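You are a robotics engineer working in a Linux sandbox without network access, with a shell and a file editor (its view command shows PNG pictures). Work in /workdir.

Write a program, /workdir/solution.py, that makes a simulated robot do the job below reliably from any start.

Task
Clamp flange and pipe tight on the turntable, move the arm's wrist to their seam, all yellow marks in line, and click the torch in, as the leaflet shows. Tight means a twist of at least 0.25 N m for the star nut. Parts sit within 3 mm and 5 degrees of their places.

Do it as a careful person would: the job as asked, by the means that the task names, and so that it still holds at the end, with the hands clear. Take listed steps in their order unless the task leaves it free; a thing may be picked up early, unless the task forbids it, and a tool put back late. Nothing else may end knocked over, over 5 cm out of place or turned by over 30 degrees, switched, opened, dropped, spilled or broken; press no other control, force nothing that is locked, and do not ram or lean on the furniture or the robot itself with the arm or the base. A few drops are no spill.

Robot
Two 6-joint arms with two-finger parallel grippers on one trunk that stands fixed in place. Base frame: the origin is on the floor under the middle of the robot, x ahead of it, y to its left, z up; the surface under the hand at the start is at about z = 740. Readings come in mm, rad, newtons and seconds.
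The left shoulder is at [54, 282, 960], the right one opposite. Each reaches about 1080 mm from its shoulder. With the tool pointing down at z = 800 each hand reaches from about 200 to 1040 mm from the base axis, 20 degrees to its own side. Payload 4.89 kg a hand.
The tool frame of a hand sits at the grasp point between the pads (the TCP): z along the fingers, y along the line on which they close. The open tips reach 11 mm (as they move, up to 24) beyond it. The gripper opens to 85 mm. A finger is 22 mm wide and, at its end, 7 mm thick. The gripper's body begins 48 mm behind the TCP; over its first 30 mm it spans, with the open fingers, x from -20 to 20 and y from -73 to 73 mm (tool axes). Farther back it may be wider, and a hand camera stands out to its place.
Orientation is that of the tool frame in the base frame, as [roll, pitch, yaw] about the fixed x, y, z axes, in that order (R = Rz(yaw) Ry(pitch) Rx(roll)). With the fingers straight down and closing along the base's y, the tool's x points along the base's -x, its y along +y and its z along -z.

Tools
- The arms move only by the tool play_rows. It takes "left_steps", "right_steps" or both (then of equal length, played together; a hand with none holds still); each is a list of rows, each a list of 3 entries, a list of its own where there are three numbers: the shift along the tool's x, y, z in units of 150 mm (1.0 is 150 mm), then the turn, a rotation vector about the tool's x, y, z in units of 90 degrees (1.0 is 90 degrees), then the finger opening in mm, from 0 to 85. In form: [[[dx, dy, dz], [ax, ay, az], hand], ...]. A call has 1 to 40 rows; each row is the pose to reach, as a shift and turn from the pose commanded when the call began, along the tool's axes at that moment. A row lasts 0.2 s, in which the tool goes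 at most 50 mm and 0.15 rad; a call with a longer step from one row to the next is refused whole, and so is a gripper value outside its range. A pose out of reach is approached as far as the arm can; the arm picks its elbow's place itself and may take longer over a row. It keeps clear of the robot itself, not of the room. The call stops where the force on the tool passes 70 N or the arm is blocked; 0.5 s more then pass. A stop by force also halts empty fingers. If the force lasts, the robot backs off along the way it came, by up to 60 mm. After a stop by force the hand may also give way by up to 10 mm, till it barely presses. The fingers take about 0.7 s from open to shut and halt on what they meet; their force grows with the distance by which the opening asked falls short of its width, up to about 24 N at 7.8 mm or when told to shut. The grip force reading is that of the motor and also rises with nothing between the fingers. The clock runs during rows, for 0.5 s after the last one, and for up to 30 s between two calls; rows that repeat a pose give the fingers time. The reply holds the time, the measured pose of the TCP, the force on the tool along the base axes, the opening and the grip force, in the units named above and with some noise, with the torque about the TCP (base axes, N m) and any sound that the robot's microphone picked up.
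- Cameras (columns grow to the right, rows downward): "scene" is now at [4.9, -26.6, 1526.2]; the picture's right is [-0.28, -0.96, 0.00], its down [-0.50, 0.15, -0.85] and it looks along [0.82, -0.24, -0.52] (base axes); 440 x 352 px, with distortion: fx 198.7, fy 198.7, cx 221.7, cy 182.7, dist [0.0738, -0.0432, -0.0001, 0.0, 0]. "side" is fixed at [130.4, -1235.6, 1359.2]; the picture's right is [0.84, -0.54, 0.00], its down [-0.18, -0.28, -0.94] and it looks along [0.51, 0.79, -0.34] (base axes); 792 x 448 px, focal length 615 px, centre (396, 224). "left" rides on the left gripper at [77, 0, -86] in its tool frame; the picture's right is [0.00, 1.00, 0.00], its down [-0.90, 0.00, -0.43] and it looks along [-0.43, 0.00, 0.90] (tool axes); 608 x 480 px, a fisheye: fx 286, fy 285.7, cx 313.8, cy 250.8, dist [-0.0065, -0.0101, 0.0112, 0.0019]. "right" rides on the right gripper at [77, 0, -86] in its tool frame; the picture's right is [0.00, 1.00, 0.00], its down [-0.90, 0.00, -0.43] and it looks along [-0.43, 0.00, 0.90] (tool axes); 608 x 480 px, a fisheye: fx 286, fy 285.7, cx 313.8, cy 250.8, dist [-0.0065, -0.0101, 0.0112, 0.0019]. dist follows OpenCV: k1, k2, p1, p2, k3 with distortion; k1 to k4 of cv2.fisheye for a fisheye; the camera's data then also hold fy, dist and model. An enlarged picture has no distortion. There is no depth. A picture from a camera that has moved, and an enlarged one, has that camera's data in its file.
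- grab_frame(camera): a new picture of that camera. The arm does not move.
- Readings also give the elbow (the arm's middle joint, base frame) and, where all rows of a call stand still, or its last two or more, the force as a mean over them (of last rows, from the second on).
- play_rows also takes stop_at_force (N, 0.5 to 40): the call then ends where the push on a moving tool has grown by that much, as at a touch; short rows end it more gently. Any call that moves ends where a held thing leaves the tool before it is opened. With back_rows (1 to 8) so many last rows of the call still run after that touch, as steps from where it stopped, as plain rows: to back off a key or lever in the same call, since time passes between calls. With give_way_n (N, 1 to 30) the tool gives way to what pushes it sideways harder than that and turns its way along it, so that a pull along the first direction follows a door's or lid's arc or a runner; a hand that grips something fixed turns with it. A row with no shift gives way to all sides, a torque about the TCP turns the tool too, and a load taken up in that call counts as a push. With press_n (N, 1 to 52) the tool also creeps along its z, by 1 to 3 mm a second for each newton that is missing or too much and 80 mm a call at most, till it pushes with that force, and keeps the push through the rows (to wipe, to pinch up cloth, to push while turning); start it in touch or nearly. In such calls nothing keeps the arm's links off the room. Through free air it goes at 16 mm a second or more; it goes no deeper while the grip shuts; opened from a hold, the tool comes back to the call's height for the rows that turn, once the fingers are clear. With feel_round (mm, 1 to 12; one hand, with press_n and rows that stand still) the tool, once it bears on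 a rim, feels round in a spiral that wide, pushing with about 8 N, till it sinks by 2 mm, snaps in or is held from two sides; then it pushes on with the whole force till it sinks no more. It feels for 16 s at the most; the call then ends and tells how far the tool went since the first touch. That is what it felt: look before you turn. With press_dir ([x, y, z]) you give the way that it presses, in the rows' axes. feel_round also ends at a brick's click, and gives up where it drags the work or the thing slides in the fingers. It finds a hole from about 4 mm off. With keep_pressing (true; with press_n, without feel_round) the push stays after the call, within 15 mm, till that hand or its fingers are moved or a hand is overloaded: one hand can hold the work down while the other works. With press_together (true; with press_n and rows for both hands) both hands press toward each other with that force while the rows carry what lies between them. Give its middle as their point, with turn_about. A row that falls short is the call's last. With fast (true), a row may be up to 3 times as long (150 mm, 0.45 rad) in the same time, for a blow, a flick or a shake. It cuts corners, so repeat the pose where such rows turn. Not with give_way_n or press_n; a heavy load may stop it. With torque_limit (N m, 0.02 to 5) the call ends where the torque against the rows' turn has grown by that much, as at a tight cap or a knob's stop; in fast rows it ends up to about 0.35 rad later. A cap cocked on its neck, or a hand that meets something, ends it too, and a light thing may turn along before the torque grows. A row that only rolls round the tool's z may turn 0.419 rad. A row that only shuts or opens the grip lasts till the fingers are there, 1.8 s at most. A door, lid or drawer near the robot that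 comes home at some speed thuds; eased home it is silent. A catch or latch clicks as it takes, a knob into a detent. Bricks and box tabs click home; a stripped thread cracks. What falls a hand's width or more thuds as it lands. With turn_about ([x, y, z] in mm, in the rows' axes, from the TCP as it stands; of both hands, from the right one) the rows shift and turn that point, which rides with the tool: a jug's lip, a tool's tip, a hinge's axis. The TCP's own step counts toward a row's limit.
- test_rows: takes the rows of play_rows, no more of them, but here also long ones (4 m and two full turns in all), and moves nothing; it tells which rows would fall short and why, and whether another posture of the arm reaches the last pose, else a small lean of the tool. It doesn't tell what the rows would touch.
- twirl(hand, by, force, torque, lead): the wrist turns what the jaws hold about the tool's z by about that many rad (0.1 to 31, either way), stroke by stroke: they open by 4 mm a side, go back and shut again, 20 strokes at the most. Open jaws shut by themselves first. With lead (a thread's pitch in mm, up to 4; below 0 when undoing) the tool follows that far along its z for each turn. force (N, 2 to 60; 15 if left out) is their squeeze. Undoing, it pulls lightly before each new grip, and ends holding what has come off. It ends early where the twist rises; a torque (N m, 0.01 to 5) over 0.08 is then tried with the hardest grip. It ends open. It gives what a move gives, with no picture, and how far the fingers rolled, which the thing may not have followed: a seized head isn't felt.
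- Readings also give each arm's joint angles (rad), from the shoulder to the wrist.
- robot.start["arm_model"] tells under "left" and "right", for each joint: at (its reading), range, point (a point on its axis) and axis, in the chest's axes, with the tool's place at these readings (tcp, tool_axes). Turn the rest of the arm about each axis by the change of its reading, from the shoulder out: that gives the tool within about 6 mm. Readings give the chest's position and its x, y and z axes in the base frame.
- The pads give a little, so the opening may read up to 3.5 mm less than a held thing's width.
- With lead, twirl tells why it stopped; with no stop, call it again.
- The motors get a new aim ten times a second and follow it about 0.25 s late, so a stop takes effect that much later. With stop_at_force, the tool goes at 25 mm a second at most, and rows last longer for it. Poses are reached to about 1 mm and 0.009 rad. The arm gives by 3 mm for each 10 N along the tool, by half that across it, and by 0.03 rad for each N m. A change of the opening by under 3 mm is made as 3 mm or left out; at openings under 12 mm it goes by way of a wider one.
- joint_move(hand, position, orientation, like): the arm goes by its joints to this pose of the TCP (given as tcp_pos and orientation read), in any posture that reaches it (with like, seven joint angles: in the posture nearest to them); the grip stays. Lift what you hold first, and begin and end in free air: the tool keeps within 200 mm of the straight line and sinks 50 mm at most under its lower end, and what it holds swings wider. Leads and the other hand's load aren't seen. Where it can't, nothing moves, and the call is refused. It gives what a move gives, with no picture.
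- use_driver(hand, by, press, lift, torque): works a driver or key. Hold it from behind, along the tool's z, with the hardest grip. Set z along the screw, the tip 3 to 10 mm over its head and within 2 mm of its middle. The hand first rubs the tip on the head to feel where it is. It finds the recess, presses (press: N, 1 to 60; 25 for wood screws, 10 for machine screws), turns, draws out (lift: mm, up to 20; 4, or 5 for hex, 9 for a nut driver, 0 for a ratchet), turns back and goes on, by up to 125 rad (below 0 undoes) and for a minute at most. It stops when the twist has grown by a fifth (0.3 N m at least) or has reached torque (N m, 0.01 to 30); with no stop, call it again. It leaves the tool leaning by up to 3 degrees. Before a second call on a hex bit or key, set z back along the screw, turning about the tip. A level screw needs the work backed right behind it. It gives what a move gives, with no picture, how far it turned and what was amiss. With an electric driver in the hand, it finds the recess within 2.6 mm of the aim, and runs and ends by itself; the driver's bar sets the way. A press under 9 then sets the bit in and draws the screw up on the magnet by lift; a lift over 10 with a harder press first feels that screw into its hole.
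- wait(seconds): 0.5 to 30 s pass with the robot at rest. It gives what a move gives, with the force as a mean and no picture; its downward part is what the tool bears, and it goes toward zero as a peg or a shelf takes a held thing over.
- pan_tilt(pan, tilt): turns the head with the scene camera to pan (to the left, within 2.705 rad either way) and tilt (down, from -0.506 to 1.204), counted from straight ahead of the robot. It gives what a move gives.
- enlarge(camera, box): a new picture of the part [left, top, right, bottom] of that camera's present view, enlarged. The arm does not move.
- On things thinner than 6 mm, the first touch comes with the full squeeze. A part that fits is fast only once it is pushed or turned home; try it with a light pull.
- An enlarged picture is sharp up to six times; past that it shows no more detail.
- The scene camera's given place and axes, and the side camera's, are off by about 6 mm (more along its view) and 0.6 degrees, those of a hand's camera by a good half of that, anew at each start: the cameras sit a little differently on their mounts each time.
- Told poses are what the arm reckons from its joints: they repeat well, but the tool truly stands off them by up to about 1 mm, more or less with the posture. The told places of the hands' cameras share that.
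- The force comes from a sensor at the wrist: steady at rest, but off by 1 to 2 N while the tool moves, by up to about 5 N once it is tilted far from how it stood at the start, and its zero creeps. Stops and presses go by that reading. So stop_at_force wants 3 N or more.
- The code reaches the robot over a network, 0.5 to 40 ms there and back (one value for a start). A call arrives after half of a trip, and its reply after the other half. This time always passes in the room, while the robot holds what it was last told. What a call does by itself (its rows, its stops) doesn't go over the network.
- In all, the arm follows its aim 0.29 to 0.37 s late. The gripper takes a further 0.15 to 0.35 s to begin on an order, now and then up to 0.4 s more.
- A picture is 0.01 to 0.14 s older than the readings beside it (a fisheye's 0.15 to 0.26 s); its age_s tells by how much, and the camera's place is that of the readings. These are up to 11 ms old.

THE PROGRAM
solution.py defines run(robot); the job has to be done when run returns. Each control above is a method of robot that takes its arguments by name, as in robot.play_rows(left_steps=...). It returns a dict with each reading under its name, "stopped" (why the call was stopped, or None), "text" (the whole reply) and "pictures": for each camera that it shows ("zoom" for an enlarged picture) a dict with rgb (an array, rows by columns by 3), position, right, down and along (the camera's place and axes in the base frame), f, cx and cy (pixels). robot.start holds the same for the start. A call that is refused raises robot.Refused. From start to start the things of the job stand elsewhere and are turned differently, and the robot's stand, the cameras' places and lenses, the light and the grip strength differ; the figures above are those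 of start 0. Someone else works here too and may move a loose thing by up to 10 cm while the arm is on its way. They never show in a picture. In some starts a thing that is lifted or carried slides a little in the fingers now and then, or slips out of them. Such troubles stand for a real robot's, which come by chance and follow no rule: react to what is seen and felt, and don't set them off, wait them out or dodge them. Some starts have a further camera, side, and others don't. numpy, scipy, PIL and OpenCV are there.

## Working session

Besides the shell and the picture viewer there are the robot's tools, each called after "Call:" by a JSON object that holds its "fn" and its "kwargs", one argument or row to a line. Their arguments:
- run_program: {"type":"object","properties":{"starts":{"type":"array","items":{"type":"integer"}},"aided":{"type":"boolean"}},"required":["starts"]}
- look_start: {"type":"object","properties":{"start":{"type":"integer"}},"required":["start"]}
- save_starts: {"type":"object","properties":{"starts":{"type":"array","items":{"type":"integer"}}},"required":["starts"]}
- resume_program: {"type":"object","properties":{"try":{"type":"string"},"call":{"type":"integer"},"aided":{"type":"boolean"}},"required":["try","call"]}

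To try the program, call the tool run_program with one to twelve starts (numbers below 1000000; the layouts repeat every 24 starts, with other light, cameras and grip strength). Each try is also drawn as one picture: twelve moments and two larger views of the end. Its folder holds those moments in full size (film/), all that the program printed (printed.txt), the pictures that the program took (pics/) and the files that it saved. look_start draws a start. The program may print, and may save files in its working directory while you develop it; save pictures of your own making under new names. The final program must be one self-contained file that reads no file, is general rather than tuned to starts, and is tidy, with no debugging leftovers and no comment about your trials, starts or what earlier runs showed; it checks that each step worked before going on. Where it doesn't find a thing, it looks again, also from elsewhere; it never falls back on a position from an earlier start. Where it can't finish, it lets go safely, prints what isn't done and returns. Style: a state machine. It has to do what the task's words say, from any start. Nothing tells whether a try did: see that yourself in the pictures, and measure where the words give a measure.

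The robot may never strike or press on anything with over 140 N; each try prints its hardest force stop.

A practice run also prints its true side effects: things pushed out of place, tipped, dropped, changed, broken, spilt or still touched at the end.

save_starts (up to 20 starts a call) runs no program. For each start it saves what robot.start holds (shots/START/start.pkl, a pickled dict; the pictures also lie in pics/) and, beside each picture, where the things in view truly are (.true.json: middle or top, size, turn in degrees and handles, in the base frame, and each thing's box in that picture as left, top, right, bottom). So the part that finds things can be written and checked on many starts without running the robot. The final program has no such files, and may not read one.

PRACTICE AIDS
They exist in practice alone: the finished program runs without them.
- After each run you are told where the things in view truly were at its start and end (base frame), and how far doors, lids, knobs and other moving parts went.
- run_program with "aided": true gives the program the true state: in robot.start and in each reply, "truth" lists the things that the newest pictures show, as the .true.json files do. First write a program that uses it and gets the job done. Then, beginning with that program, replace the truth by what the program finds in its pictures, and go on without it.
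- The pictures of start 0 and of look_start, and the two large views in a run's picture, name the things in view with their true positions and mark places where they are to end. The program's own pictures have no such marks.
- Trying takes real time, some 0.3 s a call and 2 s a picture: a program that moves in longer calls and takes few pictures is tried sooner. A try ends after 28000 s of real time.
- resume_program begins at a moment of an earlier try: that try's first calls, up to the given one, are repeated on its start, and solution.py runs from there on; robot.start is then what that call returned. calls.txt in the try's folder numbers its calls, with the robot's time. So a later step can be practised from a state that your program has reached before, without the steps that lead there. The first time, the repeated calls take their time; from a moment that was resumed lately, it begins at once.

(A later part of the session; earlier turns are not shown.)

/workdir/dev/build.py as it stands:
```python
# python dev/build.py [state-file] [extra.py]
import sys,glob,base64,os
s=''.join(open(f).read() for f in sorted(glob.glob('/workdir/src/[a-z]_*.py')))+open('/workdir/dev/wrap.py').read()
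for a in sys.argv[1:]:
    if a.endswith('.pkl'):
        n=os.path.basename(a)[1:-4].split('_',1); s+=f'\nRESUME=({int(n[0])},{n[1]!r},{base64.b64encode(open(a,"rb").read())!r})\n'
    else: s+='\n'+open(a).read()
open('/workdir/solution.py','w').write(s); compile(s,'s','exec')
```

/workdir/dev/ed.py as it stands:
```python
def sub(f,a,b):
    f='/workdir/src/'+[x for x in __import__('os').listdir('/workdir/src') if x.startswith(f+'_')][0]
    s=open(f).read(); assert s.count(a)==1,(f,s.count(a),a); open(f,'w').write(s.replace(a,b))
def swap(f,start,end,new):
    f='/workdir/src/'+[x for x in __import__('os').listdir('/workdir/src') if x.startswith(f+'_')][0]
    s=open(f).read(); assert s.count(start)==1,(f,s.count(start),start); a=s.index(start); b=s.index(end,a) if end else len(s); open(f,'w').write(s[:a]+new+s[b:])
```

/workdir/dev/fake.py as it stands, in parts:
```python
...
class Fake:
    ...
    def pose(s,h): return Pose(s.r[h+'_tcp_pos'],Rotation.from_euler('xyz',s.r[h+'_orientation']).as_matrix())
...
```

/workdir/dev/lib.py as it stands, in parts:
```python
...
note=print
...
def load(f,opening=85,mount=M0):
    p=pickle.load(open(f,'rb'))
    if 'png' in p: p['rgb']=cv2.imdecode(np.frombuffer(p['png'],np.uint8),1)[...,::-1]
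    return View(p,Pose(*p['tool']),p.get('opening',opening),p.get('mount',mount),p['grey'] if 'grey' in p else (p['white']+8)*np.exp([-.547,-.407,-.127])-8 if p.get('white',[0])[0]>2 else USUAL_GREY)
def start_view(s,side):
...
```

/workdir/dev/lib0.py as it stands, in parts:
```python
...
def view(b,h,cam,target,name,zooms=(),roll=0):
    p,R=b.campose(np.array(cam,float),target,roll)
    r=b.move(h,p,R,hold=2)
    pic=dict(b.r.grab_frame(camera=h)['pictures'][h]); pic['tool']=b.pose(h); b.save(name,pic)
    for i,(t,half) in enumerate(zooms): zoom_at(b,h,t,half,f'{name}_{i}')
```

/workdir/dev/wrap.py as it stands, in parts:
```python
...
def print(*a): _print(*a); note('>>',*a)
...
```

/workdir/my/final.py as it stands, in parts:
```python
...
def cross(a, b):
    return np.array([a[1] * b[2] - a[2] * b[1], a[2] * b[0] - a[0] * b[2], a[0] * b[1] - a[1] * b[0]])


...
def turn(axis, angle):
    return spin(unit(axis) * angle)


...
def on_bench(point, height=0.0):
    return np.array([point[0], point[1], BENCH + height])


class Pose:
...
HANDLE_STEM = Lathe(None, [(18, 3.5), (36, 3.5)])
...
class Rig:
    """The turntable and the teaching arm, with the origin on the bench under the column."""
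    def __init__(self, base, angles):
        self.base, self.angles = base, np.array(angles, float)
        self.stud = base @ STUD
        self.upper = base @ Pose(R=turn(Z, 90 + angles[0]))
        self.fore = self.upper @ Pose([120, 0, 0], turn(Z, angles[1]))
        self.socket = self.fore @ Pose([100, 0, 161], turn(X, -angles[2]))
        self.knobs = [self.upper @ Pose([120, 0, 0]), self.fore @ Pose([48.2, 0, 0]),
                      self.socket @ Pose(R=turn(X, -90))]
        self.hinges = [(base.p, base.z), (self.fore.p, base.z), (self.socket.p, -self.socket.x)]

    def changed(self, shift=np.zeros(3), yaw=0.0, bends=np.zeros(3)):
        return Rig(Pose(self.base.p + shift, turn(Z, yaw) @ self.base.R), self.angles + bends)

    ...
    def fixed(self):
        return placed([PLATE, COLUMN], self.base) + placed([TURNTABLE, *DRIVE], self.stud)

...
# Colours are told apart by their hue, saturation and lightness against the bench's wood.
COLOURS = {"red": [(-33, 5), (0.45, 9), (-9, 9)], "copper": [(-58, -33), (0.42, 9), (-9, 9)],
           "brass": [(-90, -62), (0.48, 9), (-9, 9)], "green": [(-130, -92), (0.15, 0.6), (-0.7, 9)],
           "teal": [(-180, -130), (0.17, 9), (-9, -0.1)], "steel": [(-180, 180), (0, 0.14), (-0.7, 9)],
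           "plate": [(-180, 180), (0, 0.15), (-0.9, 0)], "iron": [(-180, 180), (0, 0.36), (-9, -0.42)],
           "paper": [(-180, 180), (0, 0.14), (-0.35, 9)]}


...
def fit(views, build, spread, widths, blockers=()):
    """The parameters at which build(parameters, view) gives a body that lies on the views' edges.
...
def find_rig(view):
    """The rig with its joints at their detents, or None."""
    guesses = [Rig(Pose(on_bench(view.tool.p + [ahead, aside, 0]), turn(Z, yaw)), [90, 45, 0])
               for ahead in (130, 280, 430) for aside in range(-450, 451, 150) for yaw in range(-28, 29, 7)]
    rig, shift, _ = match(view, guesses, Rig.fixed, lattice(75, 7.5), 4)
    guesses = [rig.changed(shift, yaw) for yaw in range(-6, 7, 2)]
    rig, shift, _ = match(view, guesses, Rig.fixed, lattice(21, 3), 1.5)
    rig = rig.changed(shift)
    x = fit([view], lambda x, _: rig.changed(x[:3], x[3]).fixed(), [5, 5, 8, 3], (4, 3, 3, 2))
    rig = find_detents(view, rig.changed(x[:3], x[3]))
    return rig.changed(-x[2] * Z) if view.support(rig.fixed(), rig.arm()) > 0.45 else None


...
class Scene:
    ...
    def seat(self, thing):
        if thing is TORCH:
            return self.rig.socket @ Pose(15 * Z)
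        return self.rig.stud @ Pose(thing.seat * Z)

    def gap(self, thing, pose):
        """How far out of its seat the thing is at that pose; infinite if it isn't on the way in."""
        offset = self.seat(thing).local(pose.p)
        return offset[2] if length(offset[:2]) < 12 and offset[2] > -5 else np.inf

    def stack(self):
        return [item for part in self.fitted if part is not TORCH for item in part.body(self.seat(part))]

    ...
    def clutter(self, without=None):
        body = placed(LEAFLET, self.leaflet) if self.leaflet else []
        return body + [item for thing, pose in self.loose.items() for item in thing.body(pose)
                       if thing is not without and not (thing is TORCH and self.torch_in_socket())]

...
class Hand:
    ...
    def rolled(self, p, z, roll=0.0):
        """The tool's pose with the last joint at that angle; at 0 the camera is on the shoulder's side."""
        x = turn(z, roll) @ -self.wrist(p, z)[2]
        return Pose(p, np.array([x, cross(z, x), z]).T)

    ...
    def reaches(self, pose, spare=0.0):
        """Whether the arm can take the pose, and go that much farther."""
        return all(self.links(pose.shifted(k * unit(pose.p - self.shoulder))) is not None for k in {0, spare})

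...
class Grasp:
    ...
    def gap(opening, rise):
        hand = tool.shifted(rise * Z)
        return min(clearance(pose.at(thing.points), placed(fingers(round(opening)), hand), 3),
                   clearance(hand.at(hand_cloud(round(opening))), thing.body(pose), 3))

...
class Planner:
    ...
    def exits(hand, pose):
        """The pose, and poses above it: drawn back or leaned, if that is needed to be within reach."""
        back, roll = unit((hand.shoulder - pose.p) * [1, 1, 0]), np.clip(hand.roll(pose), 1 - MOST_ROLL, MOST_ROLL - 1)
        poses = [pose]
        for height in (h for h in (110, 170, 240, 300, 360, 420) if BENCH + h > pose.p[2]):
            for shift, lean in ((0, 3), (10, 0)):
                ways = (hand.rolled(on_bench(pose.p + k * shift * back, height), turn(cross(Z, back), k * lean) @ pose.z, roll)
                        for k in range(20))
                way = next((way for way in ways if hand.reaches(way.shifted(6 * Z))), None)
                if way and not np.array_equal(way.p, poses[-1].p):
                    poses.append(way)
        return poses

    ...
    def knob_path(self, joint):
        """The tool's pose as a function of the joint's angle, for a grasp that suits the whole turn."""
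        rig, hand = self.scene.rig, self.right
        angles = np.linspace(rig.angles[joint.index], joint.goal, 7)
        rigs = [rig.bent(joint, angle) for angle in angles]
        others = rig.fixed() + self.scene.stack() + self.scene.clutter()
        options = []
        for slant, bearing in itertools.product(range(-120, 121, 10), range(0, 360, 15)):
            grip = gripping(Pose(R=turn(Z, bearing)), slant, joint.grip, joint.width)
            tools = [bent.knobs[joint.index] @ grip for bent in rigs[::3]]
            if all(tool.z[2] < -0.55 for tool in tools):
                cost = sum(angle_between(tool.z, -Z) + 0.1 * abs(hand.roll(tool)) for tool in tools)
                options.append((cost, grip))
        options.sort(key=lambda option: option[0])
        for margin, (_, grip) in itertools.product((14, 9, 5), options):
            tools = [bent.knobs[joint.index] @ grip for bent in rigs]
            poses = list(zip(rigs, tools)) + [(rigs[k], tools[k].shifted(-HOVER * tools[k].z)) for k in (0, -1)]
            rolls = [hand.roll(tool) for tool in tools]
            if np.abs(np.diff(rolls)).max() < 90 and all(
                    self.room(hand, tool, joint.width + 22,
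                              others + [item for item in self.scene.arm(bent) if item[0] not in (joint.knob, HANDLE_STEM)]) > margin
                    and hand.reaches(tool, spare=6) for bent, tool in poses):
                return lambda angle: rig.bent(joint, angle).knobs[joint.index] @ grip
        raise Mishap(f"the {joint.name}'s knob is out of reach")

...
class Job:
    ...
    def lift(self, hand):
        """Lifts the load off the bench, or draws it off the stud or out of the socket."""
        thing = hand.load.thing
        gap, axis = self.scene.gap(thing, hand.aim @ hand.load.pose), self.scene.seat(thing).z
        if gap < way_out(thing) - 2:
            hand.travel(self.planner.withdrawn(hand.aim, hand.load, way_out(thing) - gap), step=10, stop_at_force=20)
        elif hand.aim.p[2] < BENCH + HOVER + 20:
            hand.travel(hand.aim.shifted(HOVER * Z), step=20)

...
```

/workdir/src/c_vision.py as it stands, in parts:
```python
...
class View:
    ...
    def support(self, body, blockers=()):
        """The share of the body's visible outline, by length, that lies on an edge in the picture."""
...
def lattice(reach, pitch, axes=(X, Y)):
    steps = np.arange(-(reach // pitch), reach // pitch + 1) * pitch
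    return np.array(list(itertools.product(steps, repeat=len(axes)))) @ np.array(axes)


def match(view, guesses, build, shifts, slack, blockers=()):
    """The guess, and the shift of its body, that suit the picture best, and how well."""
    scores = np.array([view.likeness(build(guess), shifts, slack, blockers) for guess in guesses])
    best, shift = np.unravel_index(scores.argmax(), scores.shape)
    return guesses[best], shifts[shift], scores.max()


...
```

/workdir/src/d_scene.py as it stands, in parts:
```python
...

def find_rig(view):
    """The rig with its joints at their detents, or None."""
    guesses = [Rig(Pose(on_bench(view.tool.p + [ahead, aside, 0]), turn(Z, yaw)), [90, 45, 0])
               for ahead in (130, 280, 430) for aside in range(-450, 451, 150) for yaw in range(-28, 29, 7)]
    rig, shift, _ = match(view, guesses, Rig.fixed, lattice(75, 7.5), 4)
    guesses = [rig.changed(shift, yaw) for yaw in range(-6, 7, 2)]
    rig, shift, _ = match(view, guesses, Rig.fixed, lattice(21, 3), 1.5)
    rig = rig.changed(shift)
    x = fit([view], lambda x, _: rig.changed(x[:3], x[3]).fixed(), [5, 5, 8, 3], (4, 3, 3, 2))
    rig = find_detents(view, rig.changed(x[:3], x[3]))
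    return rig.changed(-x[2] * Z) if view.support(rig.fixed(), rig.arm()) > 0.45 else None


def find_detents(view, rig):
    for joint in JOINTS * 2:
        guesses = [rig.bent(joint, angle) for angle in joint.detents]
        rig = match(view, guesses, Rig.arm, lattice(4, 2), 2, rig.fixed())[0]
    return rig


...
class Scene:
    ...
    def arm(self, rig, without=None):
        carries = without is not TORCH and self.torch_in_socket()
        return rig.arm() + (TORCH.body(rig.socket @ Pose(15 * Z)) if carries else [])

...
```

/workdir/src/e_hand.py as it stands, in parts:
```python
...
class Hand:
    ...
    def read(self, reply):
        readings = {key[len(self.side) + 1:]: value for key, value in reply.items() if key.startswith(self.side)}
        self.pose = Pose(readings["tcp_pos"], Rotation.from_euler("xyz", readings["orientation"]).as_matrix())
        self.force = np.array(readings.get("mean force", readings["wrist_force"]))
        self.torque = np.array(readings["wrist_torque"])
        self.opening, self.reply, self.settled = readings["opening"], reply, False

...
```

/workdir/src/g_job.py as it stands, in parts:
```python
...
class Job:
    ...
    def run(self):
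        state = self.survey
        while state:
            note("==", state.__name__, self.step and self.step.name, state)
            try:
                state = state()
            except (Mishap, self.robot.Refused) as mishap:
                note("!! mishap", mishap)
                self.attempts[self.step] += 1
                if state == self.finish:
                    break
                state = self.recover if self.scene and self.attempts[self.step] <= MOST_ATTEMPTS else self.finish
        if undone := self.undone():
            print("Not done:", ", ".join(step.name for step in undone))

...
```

View /workdir/my/show.png

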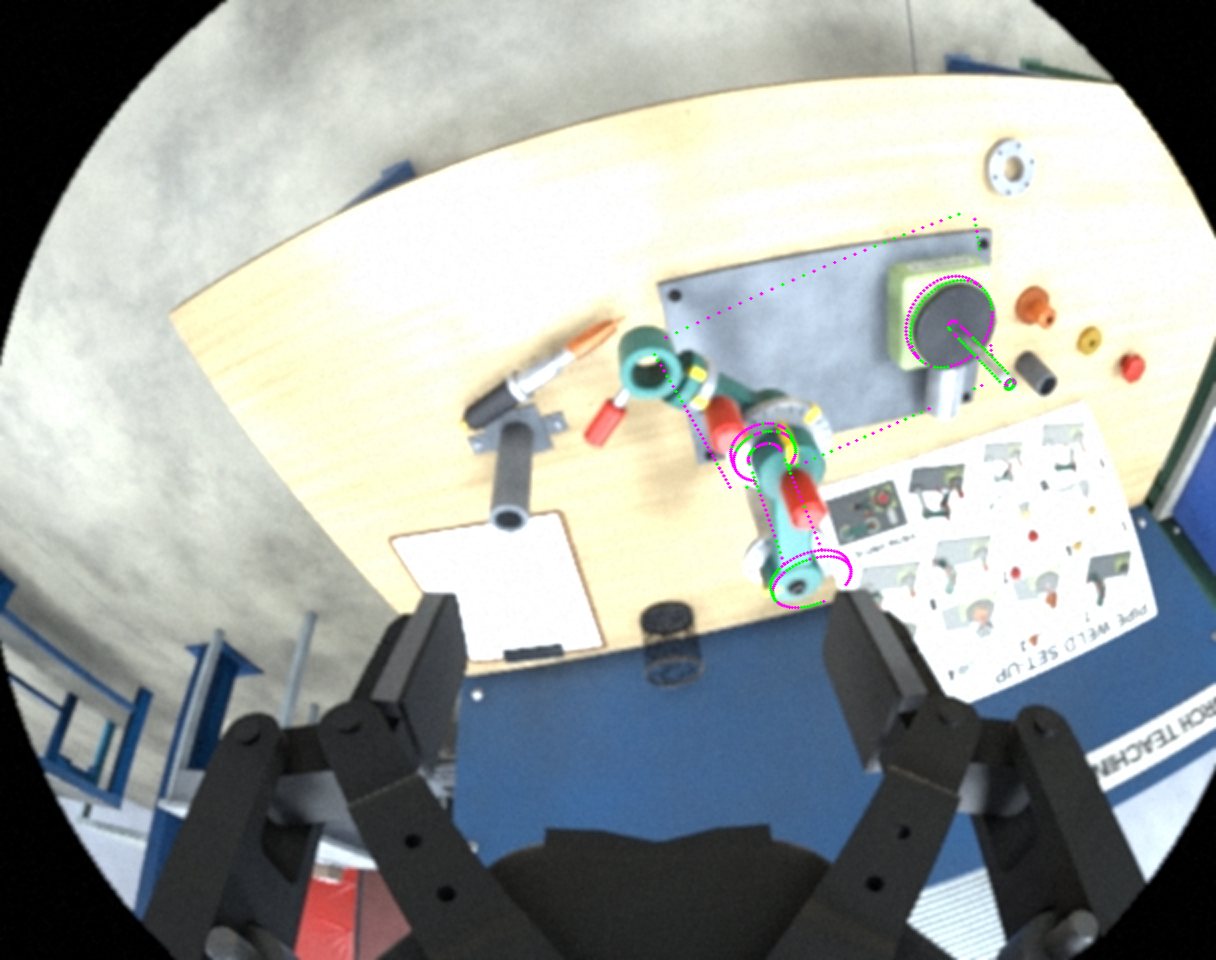

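```bash
cd /workdir && python - <<'E'
exec(open('dev/ed.py').read())
swap('d','def find_rig','def find_detents','''def find_rig(view):
    """The rig with its joints at their detents, or None."""
    spots = [on_bench(view.tool.p + [ahead, aside, 0]) for ahead in (130, 280, 430) for aside in range(-450, 451, 150)]
    rough = [match(view, [Rig(Pose(spot, turn(Z, yaw)), [90, 45, 0]) for spot in spots], Rig.fixed, lattice(75, 7.5), 4)
             for yaw in range(-28, 29, 7)]
    best, found = 0.45, None
    for rig, shift, _ in sorted(rough, key=lambda guess: -guess[2])[:4]:
        rig, shift, _ = match(view, [rig.changed(shift, yaw) for yaw in range(-6, 7, 2)], Rig.fixed, lattice(21, 3), 1.5)
        rig = rig.changed(shift)
        x = fit([view], lambda x, _: rig.changed(x[:3], x[3]).fixed(), [5, 5, 8, 3], (4, 3, 3, 2))
        rig = find_detents(view, rig.changed(x[:3], x[3]))
        if (support := view.support(rig.fixed(), rig.arm())) > best:
            best, found = support, rig.changed(-x[2] * Z)
    note("rig", round(best, 2))
    return found


''')
E
sed -i 's/^BY=/note=lambda *a: print(*a,end=" ")\nBY=/' dev/t60.py
OMP_NUM_THREADS=1 timeout 570 python dev/t60.py
```

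```text
rig 0.78 018_start15 [4.5 2.1 0. ] [90. 45.  0.] ('r', array([0.07, 0.08, 0.08]))
rig 0.79 018_start17 [3.  1.7 0.3] [90. 45.  0.] ('r', array([0.1 , 0.12, 0.12]))
rig 0.71 018_start18 [ 3.6 -1.3  0.4] [90. 45.  0.] ('r', array([0.06, 0.07, 0.06]))
rig 0.72 018_start19 [-1.4  2.9  0.4] [90. 45.  0.] ('r', array([0.08, 0.08, 0.07]))
rig 0.78 018_start24 [-0.  -2.7  0.5] [90. 45.  0.] ('r', array([0.05, 0.05, 0.04]))
rig 0.68 018_start27 [-1.9  0.4  0.2] [90. 45.  0.] ('r', array([0.09, 0.09, 0.09]))
rig 0.73 018_start28 [ 4.4 -1.3  0.3] [90. 45.  0.] ('r', array([0.09, 0.1 , 0.09]))
rig 0.74 018_start32 [ 4.7 -4.9 -0. ] [90. 45.  0.] ('r', array([0.18, 0.21, 0.2 ]))
rig 0.62 018_start33 [2.3 4.1 0.5] [90. 45.  0.] ('r', array([0.24, 0.26, 0.25]))
rig 0.66 018_start36 [-3.1 -4.9  0. ] [90. 45.  0.] ('r', array([0.04, 0.06, 0.06]))
rig 0.75 018_start37 [ 4.6 -0.1 -0.1] [90. 45.  0.] ('r', array([0.07, 0.1 , 0.09]))
rig 0.76 018_start39 [ 4.8 -3.6  0.4] [90. 45.  0.] ('r', array([0.21, 0.23, 0.22]))
rig 0.78 020_start20 [-1.6 -0.7 -0.4] [90. 45.  0.] ('r', array([0.03, 0.04, 0.04]))
rig 0.81 020_start21 [ 4.6 -3.6  0.1] [90. 45.  0.] ('r', array([0.12, 0.13, 0.13]))
rig 0.76 020_start22 [-6.   4.2 -0.5] [90. 45.  0.] ('r', array([0.07, 0.08, 0.07]))
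rig 0.75 020_start23 [ 1.3 -5.6  0.2] [90. 45.  0.] ('r', array([0.02, 0.03, 0.03]))
rig 0.73 020_start25 [ 5.7 -1.7  0.6] [90. 45.  0.] ('r', array([0.03, 0.04, 0.03]))
rig 0.73 020_start26 [-2.  -4.5 -0.1] [90. 45.  0.] ('r', array([0.02, 0.04, 0.04]))
rig 0.74 020_start29 [2.3 2.2 0.3] [90. 45.  0.] ('r', array([0.06, 0.06, 0.06]))
rig 0.75 020_start30 [ 3.5 -5.1  0.2] [90. 45.  0.] ('r', array([0.08, 0.07, 0.05]))
rig 0.79 020_start41 [ 2.3 -3.3  0.3] [90. 45.  0.] ('r', array([0.03, 0.05, 0.05]))
rig 0.81 020_start42 [-0.9  3.8 -0.5] [90. 45.  0.] ('r', array([0.04, 0.03, 0.03]))
rig 0.71 020_start43 [ 3.9 -2.1  0.1] [90. 45.  0.] ('r', array([0.05, 0.07, 0.06]))
rig 0.73 020_start56 [ 2.3 -1.7  0. ] [90. 45.  0.] ('r', array([0.04, 0.06, 0.06]))
rig 0.73 021_start0 [3.4 0.6 0. ] [90. 45.  0.] ('r', array([0.01, 0.03, 0.03]))
rig 0.75 021_start10 [ 0.4 -2.1 -0.1] [90. 45.  0.] ('r', array([0.04, 0.05, 0.05]))
rig 0.73 021_start11 [-5.7  0.1  0.2] [90. 45.  0.] ('r', array([0.02, 0.04, 0.04]))
rig 0.73 021_start2 [ 3.9 -7.   0.1] [90. 45.  0.] ('r', array([0.05, 0.07, 0.06]))
rig 0.69 021_start3 [ 1.7 -1.6 -0.2] [90. 45.  0.] ('r', array([0.04, 0.04, 0.04]))
rig 0.72 021_start5 [-0.8 -0.4 -0.1] [90. 45.  0.] ('r', array([0.03, 0.06, 0.06]))
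rig 0.72 021_start6 [8.2 3.4 0.4] [90. 45.  0.] ('r', array([0.01, 0.03, 0.02]))
rig 0.76 021_start7 [0.3 5.9 0.4] [90. 45.  0.] ('r', array([0.01, 0.02, 0.02]))
rig 0.67 021_start8 [-3.9 -2.2  0.2] [90. 45.  0.] ('r', array([0.06, 0.05, 0.03]))
rig 0.73 021_start9 [ 3.7 -4.4 -0.1] [90. 45.  0.] ('r', array([0.1 , 0.11, 0.1 ]))
rig 0.72 023_start1 [ 5.3 -5.4  0.2] [90. 45.  0.] ('r', array([0.04, 0.05, 0.05]))
rig 0.65 023_start12 [ 0.9 -0.7 -0. ] [90. 45.  0.] ('r', array([0.03, 0.05, 0.05])) ('l', array([0.22, 0.23, 0.21]))
rig 0.67 023_start13 [ 2.9  1.4 -0.1] [90. 45.  0.] ('r', array([0.04, 0.03, 0.02])) ('l', array([0.06, 0.07, 0.06]))
rig 0.77 023_start15 [4.6 2.7 0.3] [90. 45.  0.] ('r', array([0.08, 0.08, 0.08])) ('l', array([0.01, 0.02, 0.02]))
rig 0.79 023_start17 [2.5 1.6 0.5] [90. 45.  0.] ('r', array([0.1 , 0.12, 0.12])) ('l', array([0.04, 0.05, 0.05]))
rig 0.8 023_start22 [-6.4  4.4 -0.7] [90. 45.  0.] ('r', array([0.06, 0.08, 0.07])) ('l', array([0.02, 0.02, 0.01]))
rig 0.76 023_start23 [ 2.2 -5.2  0.3] [90. 45.  0.] ('r', array([0.02, 0.03, 0.03]))
rig 0.73 023_start4 [ 5.9 -0.6  0.1] [90. 45.  0.] ('r', array([0.29, 0.28, 0.26])) ('l', array([0.09, 0.09, 0.09]))
rig 0.75 026_start100 [ 3.3 -1.2  0.2] [90. 45.  0.] ('r', array([0.04, 0.04, 0.04]))
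rig 0.77 026_start101 [-3.3 -3.9 -0.1] [90. 45.  0.] ('r', array([0.03, 0.06, 0.06]))
rig 0.77 026_start102 [ 9.7 -4.7  0.6] [90. 45.  0.] ('r', array([0.14, 0.16, 0.15]))
rig 0.77 026_start103 [-2.8 -2.   0.2] [90. 45.  0.] ('r', array([0.01, 0.02, 0.01]))
rig 0.74 026_start104 [ 5.4 -4.4  0.2] [90. 45.  0.] ('r', array([0.1 , 0.11, 0.09])) ('l', array([0.08, 0.1 , 0.09]))
rig 0.75 026_start105 [0.3 1.  0.4] [90. 45.  0.] ('r', array([0.05, 0.07, 0.06])) ('l', array([0.03, 0.05, 0.05]))
rig 0.76 026_start106 [0.4 3.3 0.3] [90. 45.  0.] ('r', array([0.1 , 0.11, 0.12])) ('l', array([0.03, 0.03, 0.03]))
rig 0.8 026_start107 [-2.6 -4.1 -0.3] [90. 45.  0.] ('r', array([0.03, 0.04, 0.04]))
rig 0.77 026_start96 [-2.8 -4.4  0.2] [90. 45.  0.] ('r', array([0.09, 0.54, 0.49])) ('l', array([0.04, 0.05, 0.05]))
rig 0.76 026_start97 [ 4.6 -4.5  0. ] [90. 45.  0.] ('r', array([0.01, 0.03, 0.03]))
rig 0.73 026_start98 [ 3.2 -0.1  0.5] [90. 45.  0.] ('r', array([0.1, 0.1, 0.1]))
rig 0.7 026_start99 [-4.2 -0.6 -0.4] [90. 45.  0.] ('r', array([0.06, 0.09, 0.09]))
torch stand 109 mean [0.9  0.94] p5 [0.78 0.81] min [0.45 0.49]
mandrel 82 mean [0.98 0.98] p5 [0.83 0.83] min [0.61 0.61]
flange 59 mean [0.79 0.79] p5 [0.67 0.67] min [0.6 0.6]
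pipe 75 mean [0.99 1.  ] p5 [1. 1.] min [0. 1.]
washer 54 mean [1. 1.] p5 [1. 1.] min [1. 1.]
star nut 106 mean [0.91 1.  ] p5 [0.67 1.  ] min [0.62 0.93]
```

```bash
cd /workdir && python - <<'E'
exec(open('dev/ed.py').read())
swap('c','COLOURS = {','USUAL_GREY','''COLOURS = {"red": [(-33, 5), (0.45, 9), (-9, 9)], "copper": [(-58, -33), (0.42, 9), (-9, 9)],
           "brass": [(-90, -62), (0.48, 9), (-9, 9)], "green": [(-130, -92), (0.15, 0.6), (-0.4, 9)],
           "teal": [(-180, -130), (0.17, 9), (-9, 0.2)], "steel": [(-180, 180), (0, 0.14), (-0.4, 9)],
           "plate": [(-180, 180), (0, 0.15), (-0.6, 0.33)], "iron": [(-180, 180), (0, 0.36), (-9, -0.1)],
           "paper": [(-180, 180), (0, 0.14), (-0.05, 9)]}
''')
sub('b','''        self.hinges = [(base.p, base.z), (self.fore.p, base.z), (self.socket.p, -self.socket.x)]
''','')
sub('g','gap, axis = self.scene.gap(thing, hand.aim @ hand.load.pose), self.scene.seat(thing).z','gap = self.scene.gap(thing, hand.aim @ hand.load.pose)')
sub('g','''                note("!! mishap", mishap)
''','''                print("Trouble:", mishap)
''')
sub('f','''                ways = (hand.rolled(on_bench(pose.p + k * shift * back, height), turn(cross(Z, back), k * lean) @ pose.z, roll)
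                        for k in range(20))
''','''                ways = (hand.rolled(on_bench(pose.p + k * shift * back, height),
                                    turn(cross(Z, back), k * lean) @ pose.z, roll) for k in range(20))
''')
sub('f','''        others = rig.fixed() + self.scene.stack() + self.scene.clutter()
        options = []
''','''        others = rig.fixed() + self.scene.stack() + self.scene.clutter()

        def room(bent, tool):
            arm = [item for item in self.scene.arm(bent) if item[0] not in (joint.knob, HANDLE_STEM)]
            return self.room(hand, tool, joint.width + 22, others + arm)

        options = []
''')
sub('f','''                    self.room(hand, tool, joint.width + 22,
                              others + [item for item in self.scene.arm(bent) if item[0] not in (joint.knob, HANDLE_STEM)]) > margin
                    and hand.reaches(tool, spare=6) for bent, tool in poses):
''','''                    room(bent, tool) > margin and hand.reaches(tool, spare=6) for bent, tool in poses):
''')
sub('d','''        rig, shift, _ = match(view, [rig.changed(shift, yaw) for yaw in range(-6, 7, 2)], Rig.fixed, lattice(21, 3), 1.5)
''','''        guesses = [rig.changed(shift, yaw) for yaw in range(-6, 7, 2)]
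        rig, shift, _ = match(view, guesses, Rig.fixed, lattice(21, 3), 1.5)
''')
E
python dev/final.py /tmp/f.py; grep -n "Trouble\|mishap" dev/*.sh | head
cat > dev/t62.py <<'E'
exec(open('/workdir/dev/lib.py').read())
rows=[]
for d in sorted(glob.glob('shots/*'),key=lambda d:int(d[6:])):
    s=int(d[6:])
    for side in ('right','left'):
        im=np.asarray(pickle.load(open(d+'/start.pkl','rb'))['pictures'][side]['rgb'],np.float32)
        fl=im[70:130,130:240].reshape(-1,3); m=np.median(fl,0); l=np.log(m)
        g=im.mean(2); hp=g-cv2.GaussianBlur(g,(0,0),1.5); noise=hp[70:130,130:240].std()
        a=np.abs(cv2.Sobel(cv2.GaussianBlur(g,(0,0),.7),-1,1,0))[330:]; b=np.abs(cv2.Sobel(cv2.GaussianBlur(g,(0,0),2.5),-1,1,0))[330:]
        rows.append((s,side,l.mean(),l[0]-l[1],l[2]-l[1],noise,np.percentile(a,99.5)/np.percentile(b,99.5)))
for k,name in enumerate(['L','r-g','b-g','noise','sharp'],2):
    r=sorted(rows,key=lambda x:x[k]); print(name,'med %.2f'%r[len(r)//2][k],[(x[0],x[1][0],round(float(x[k]),2)) for x in r[:5]],'...',[(x[0],x[1][0],round(float(x[k]),2)) for x in r[-5:]])
E
python dev/t62.py
```

```text
used once __matmul__ 67
unused in edges {'eye'}
1771 lines
dev/gist.sh:1:# gist.sh run [from-pattern]: states, sightings and mishaps only
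L med 4.94 [(1041, 'l', 4.66), (1021, 'l', 4.7), (1051, 'l', 4.71), (1057, 'l', 4.72), (1018, 'l', 4.73)] ... [(1057, 'r', 5.17), (1016, 'r', 5.17), (1045, 'r', 5.18), (1049, 'r', 5.23), (1071, 'r', 5.35)]
r-g med 0.05 [(12, 'r', -0.05), (14, 'r', -0.02), (1025, 'r', -0.02), (6, 'r', -0.01), (1011, 'l', -0.01)] ... [(1016, 'r', 0.1), (1017, 'l', 0.11), (1064, 'l', 0.11), (1001, 'r', 0.13), (1009, 'l', 0.14)]
b-g med -0.11 [(1075, 'l', -0.18), (1009, 'l', -0.18), (1014, 'l', -0.17), (1049, 'l', -0.16), (1034, 'l', -0.16)] ... [(1028, 'r', -0.06), (1048, 'r', -0.06), (1054, 'r', -0.05), (7, 'r', -0.05), (14, 'r', -0.05)]
noise med 1.57 [(1031, 'l', 0.84), (1048, 'l', 0.87), (17, 'l', 0.87), (1014, 'l', 0.95), (1024, 'r', 0.97)] ... [(1026, 'l', 3.19), (1064, 'l', 3.3), (1068, 'r', 3.77), (1065, 'l', 4.03), (1030, 'l', 5.1)]
sharp med 2.18 [(1042, 'r', 1.81), (1034, 'r', 1.83), (1039, 'l', 1.83), (1049, 'l', 1.84), (1075, 'l', 1.85)] ... [(1016, 'r', 2.41), (1033, 'r', 2.42), (1028, 'r', 2.43), (17, 'r', 2.44), (1035, 'l', 2.46)]
```

```bash
cd /workdir && cat dev/gist.sh dev/brief.sh; cp -r src bak/src_027; python dev/build.py
```

```text
# gist.sh run [from-pattern]: states, sightings and mishaps only
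awk -v p="${2:-DROP}" '$0~p{f=1} f' runs/$1/log.txt | grep -E "^(==|!!|DROP|identify|at seat|load|thread|insert|>>|Trace|  File|[A-Za-z]*Error)|heard|stopped" | grep -v "== next_step" | sed -E 's/np.float32//g; s/; the commanded.*//; s/ T \[[^]]*\]//; s/stopped in row ([0-9]+) \([a-z]+ hand\):/STOP\1/; s/the force on the tool changed by as much as was asked//' | cut -c1-${3:-150}
# brief.sh run-dir [pattern to start from]
awk -v p="${2:-.}" '$0~p{f=1} f' runs/$1/log.txt | grep -v "view " | sed -E 's/np.float32//g; s/; the commanded.*//; s/ T \[[^]]*\]//; s/stopped in row ([0-9]+) \([a-z]+ hand\):/STOP\1/; s/the force on the tool changed by as much as was asked//' | cut -c1-170
```

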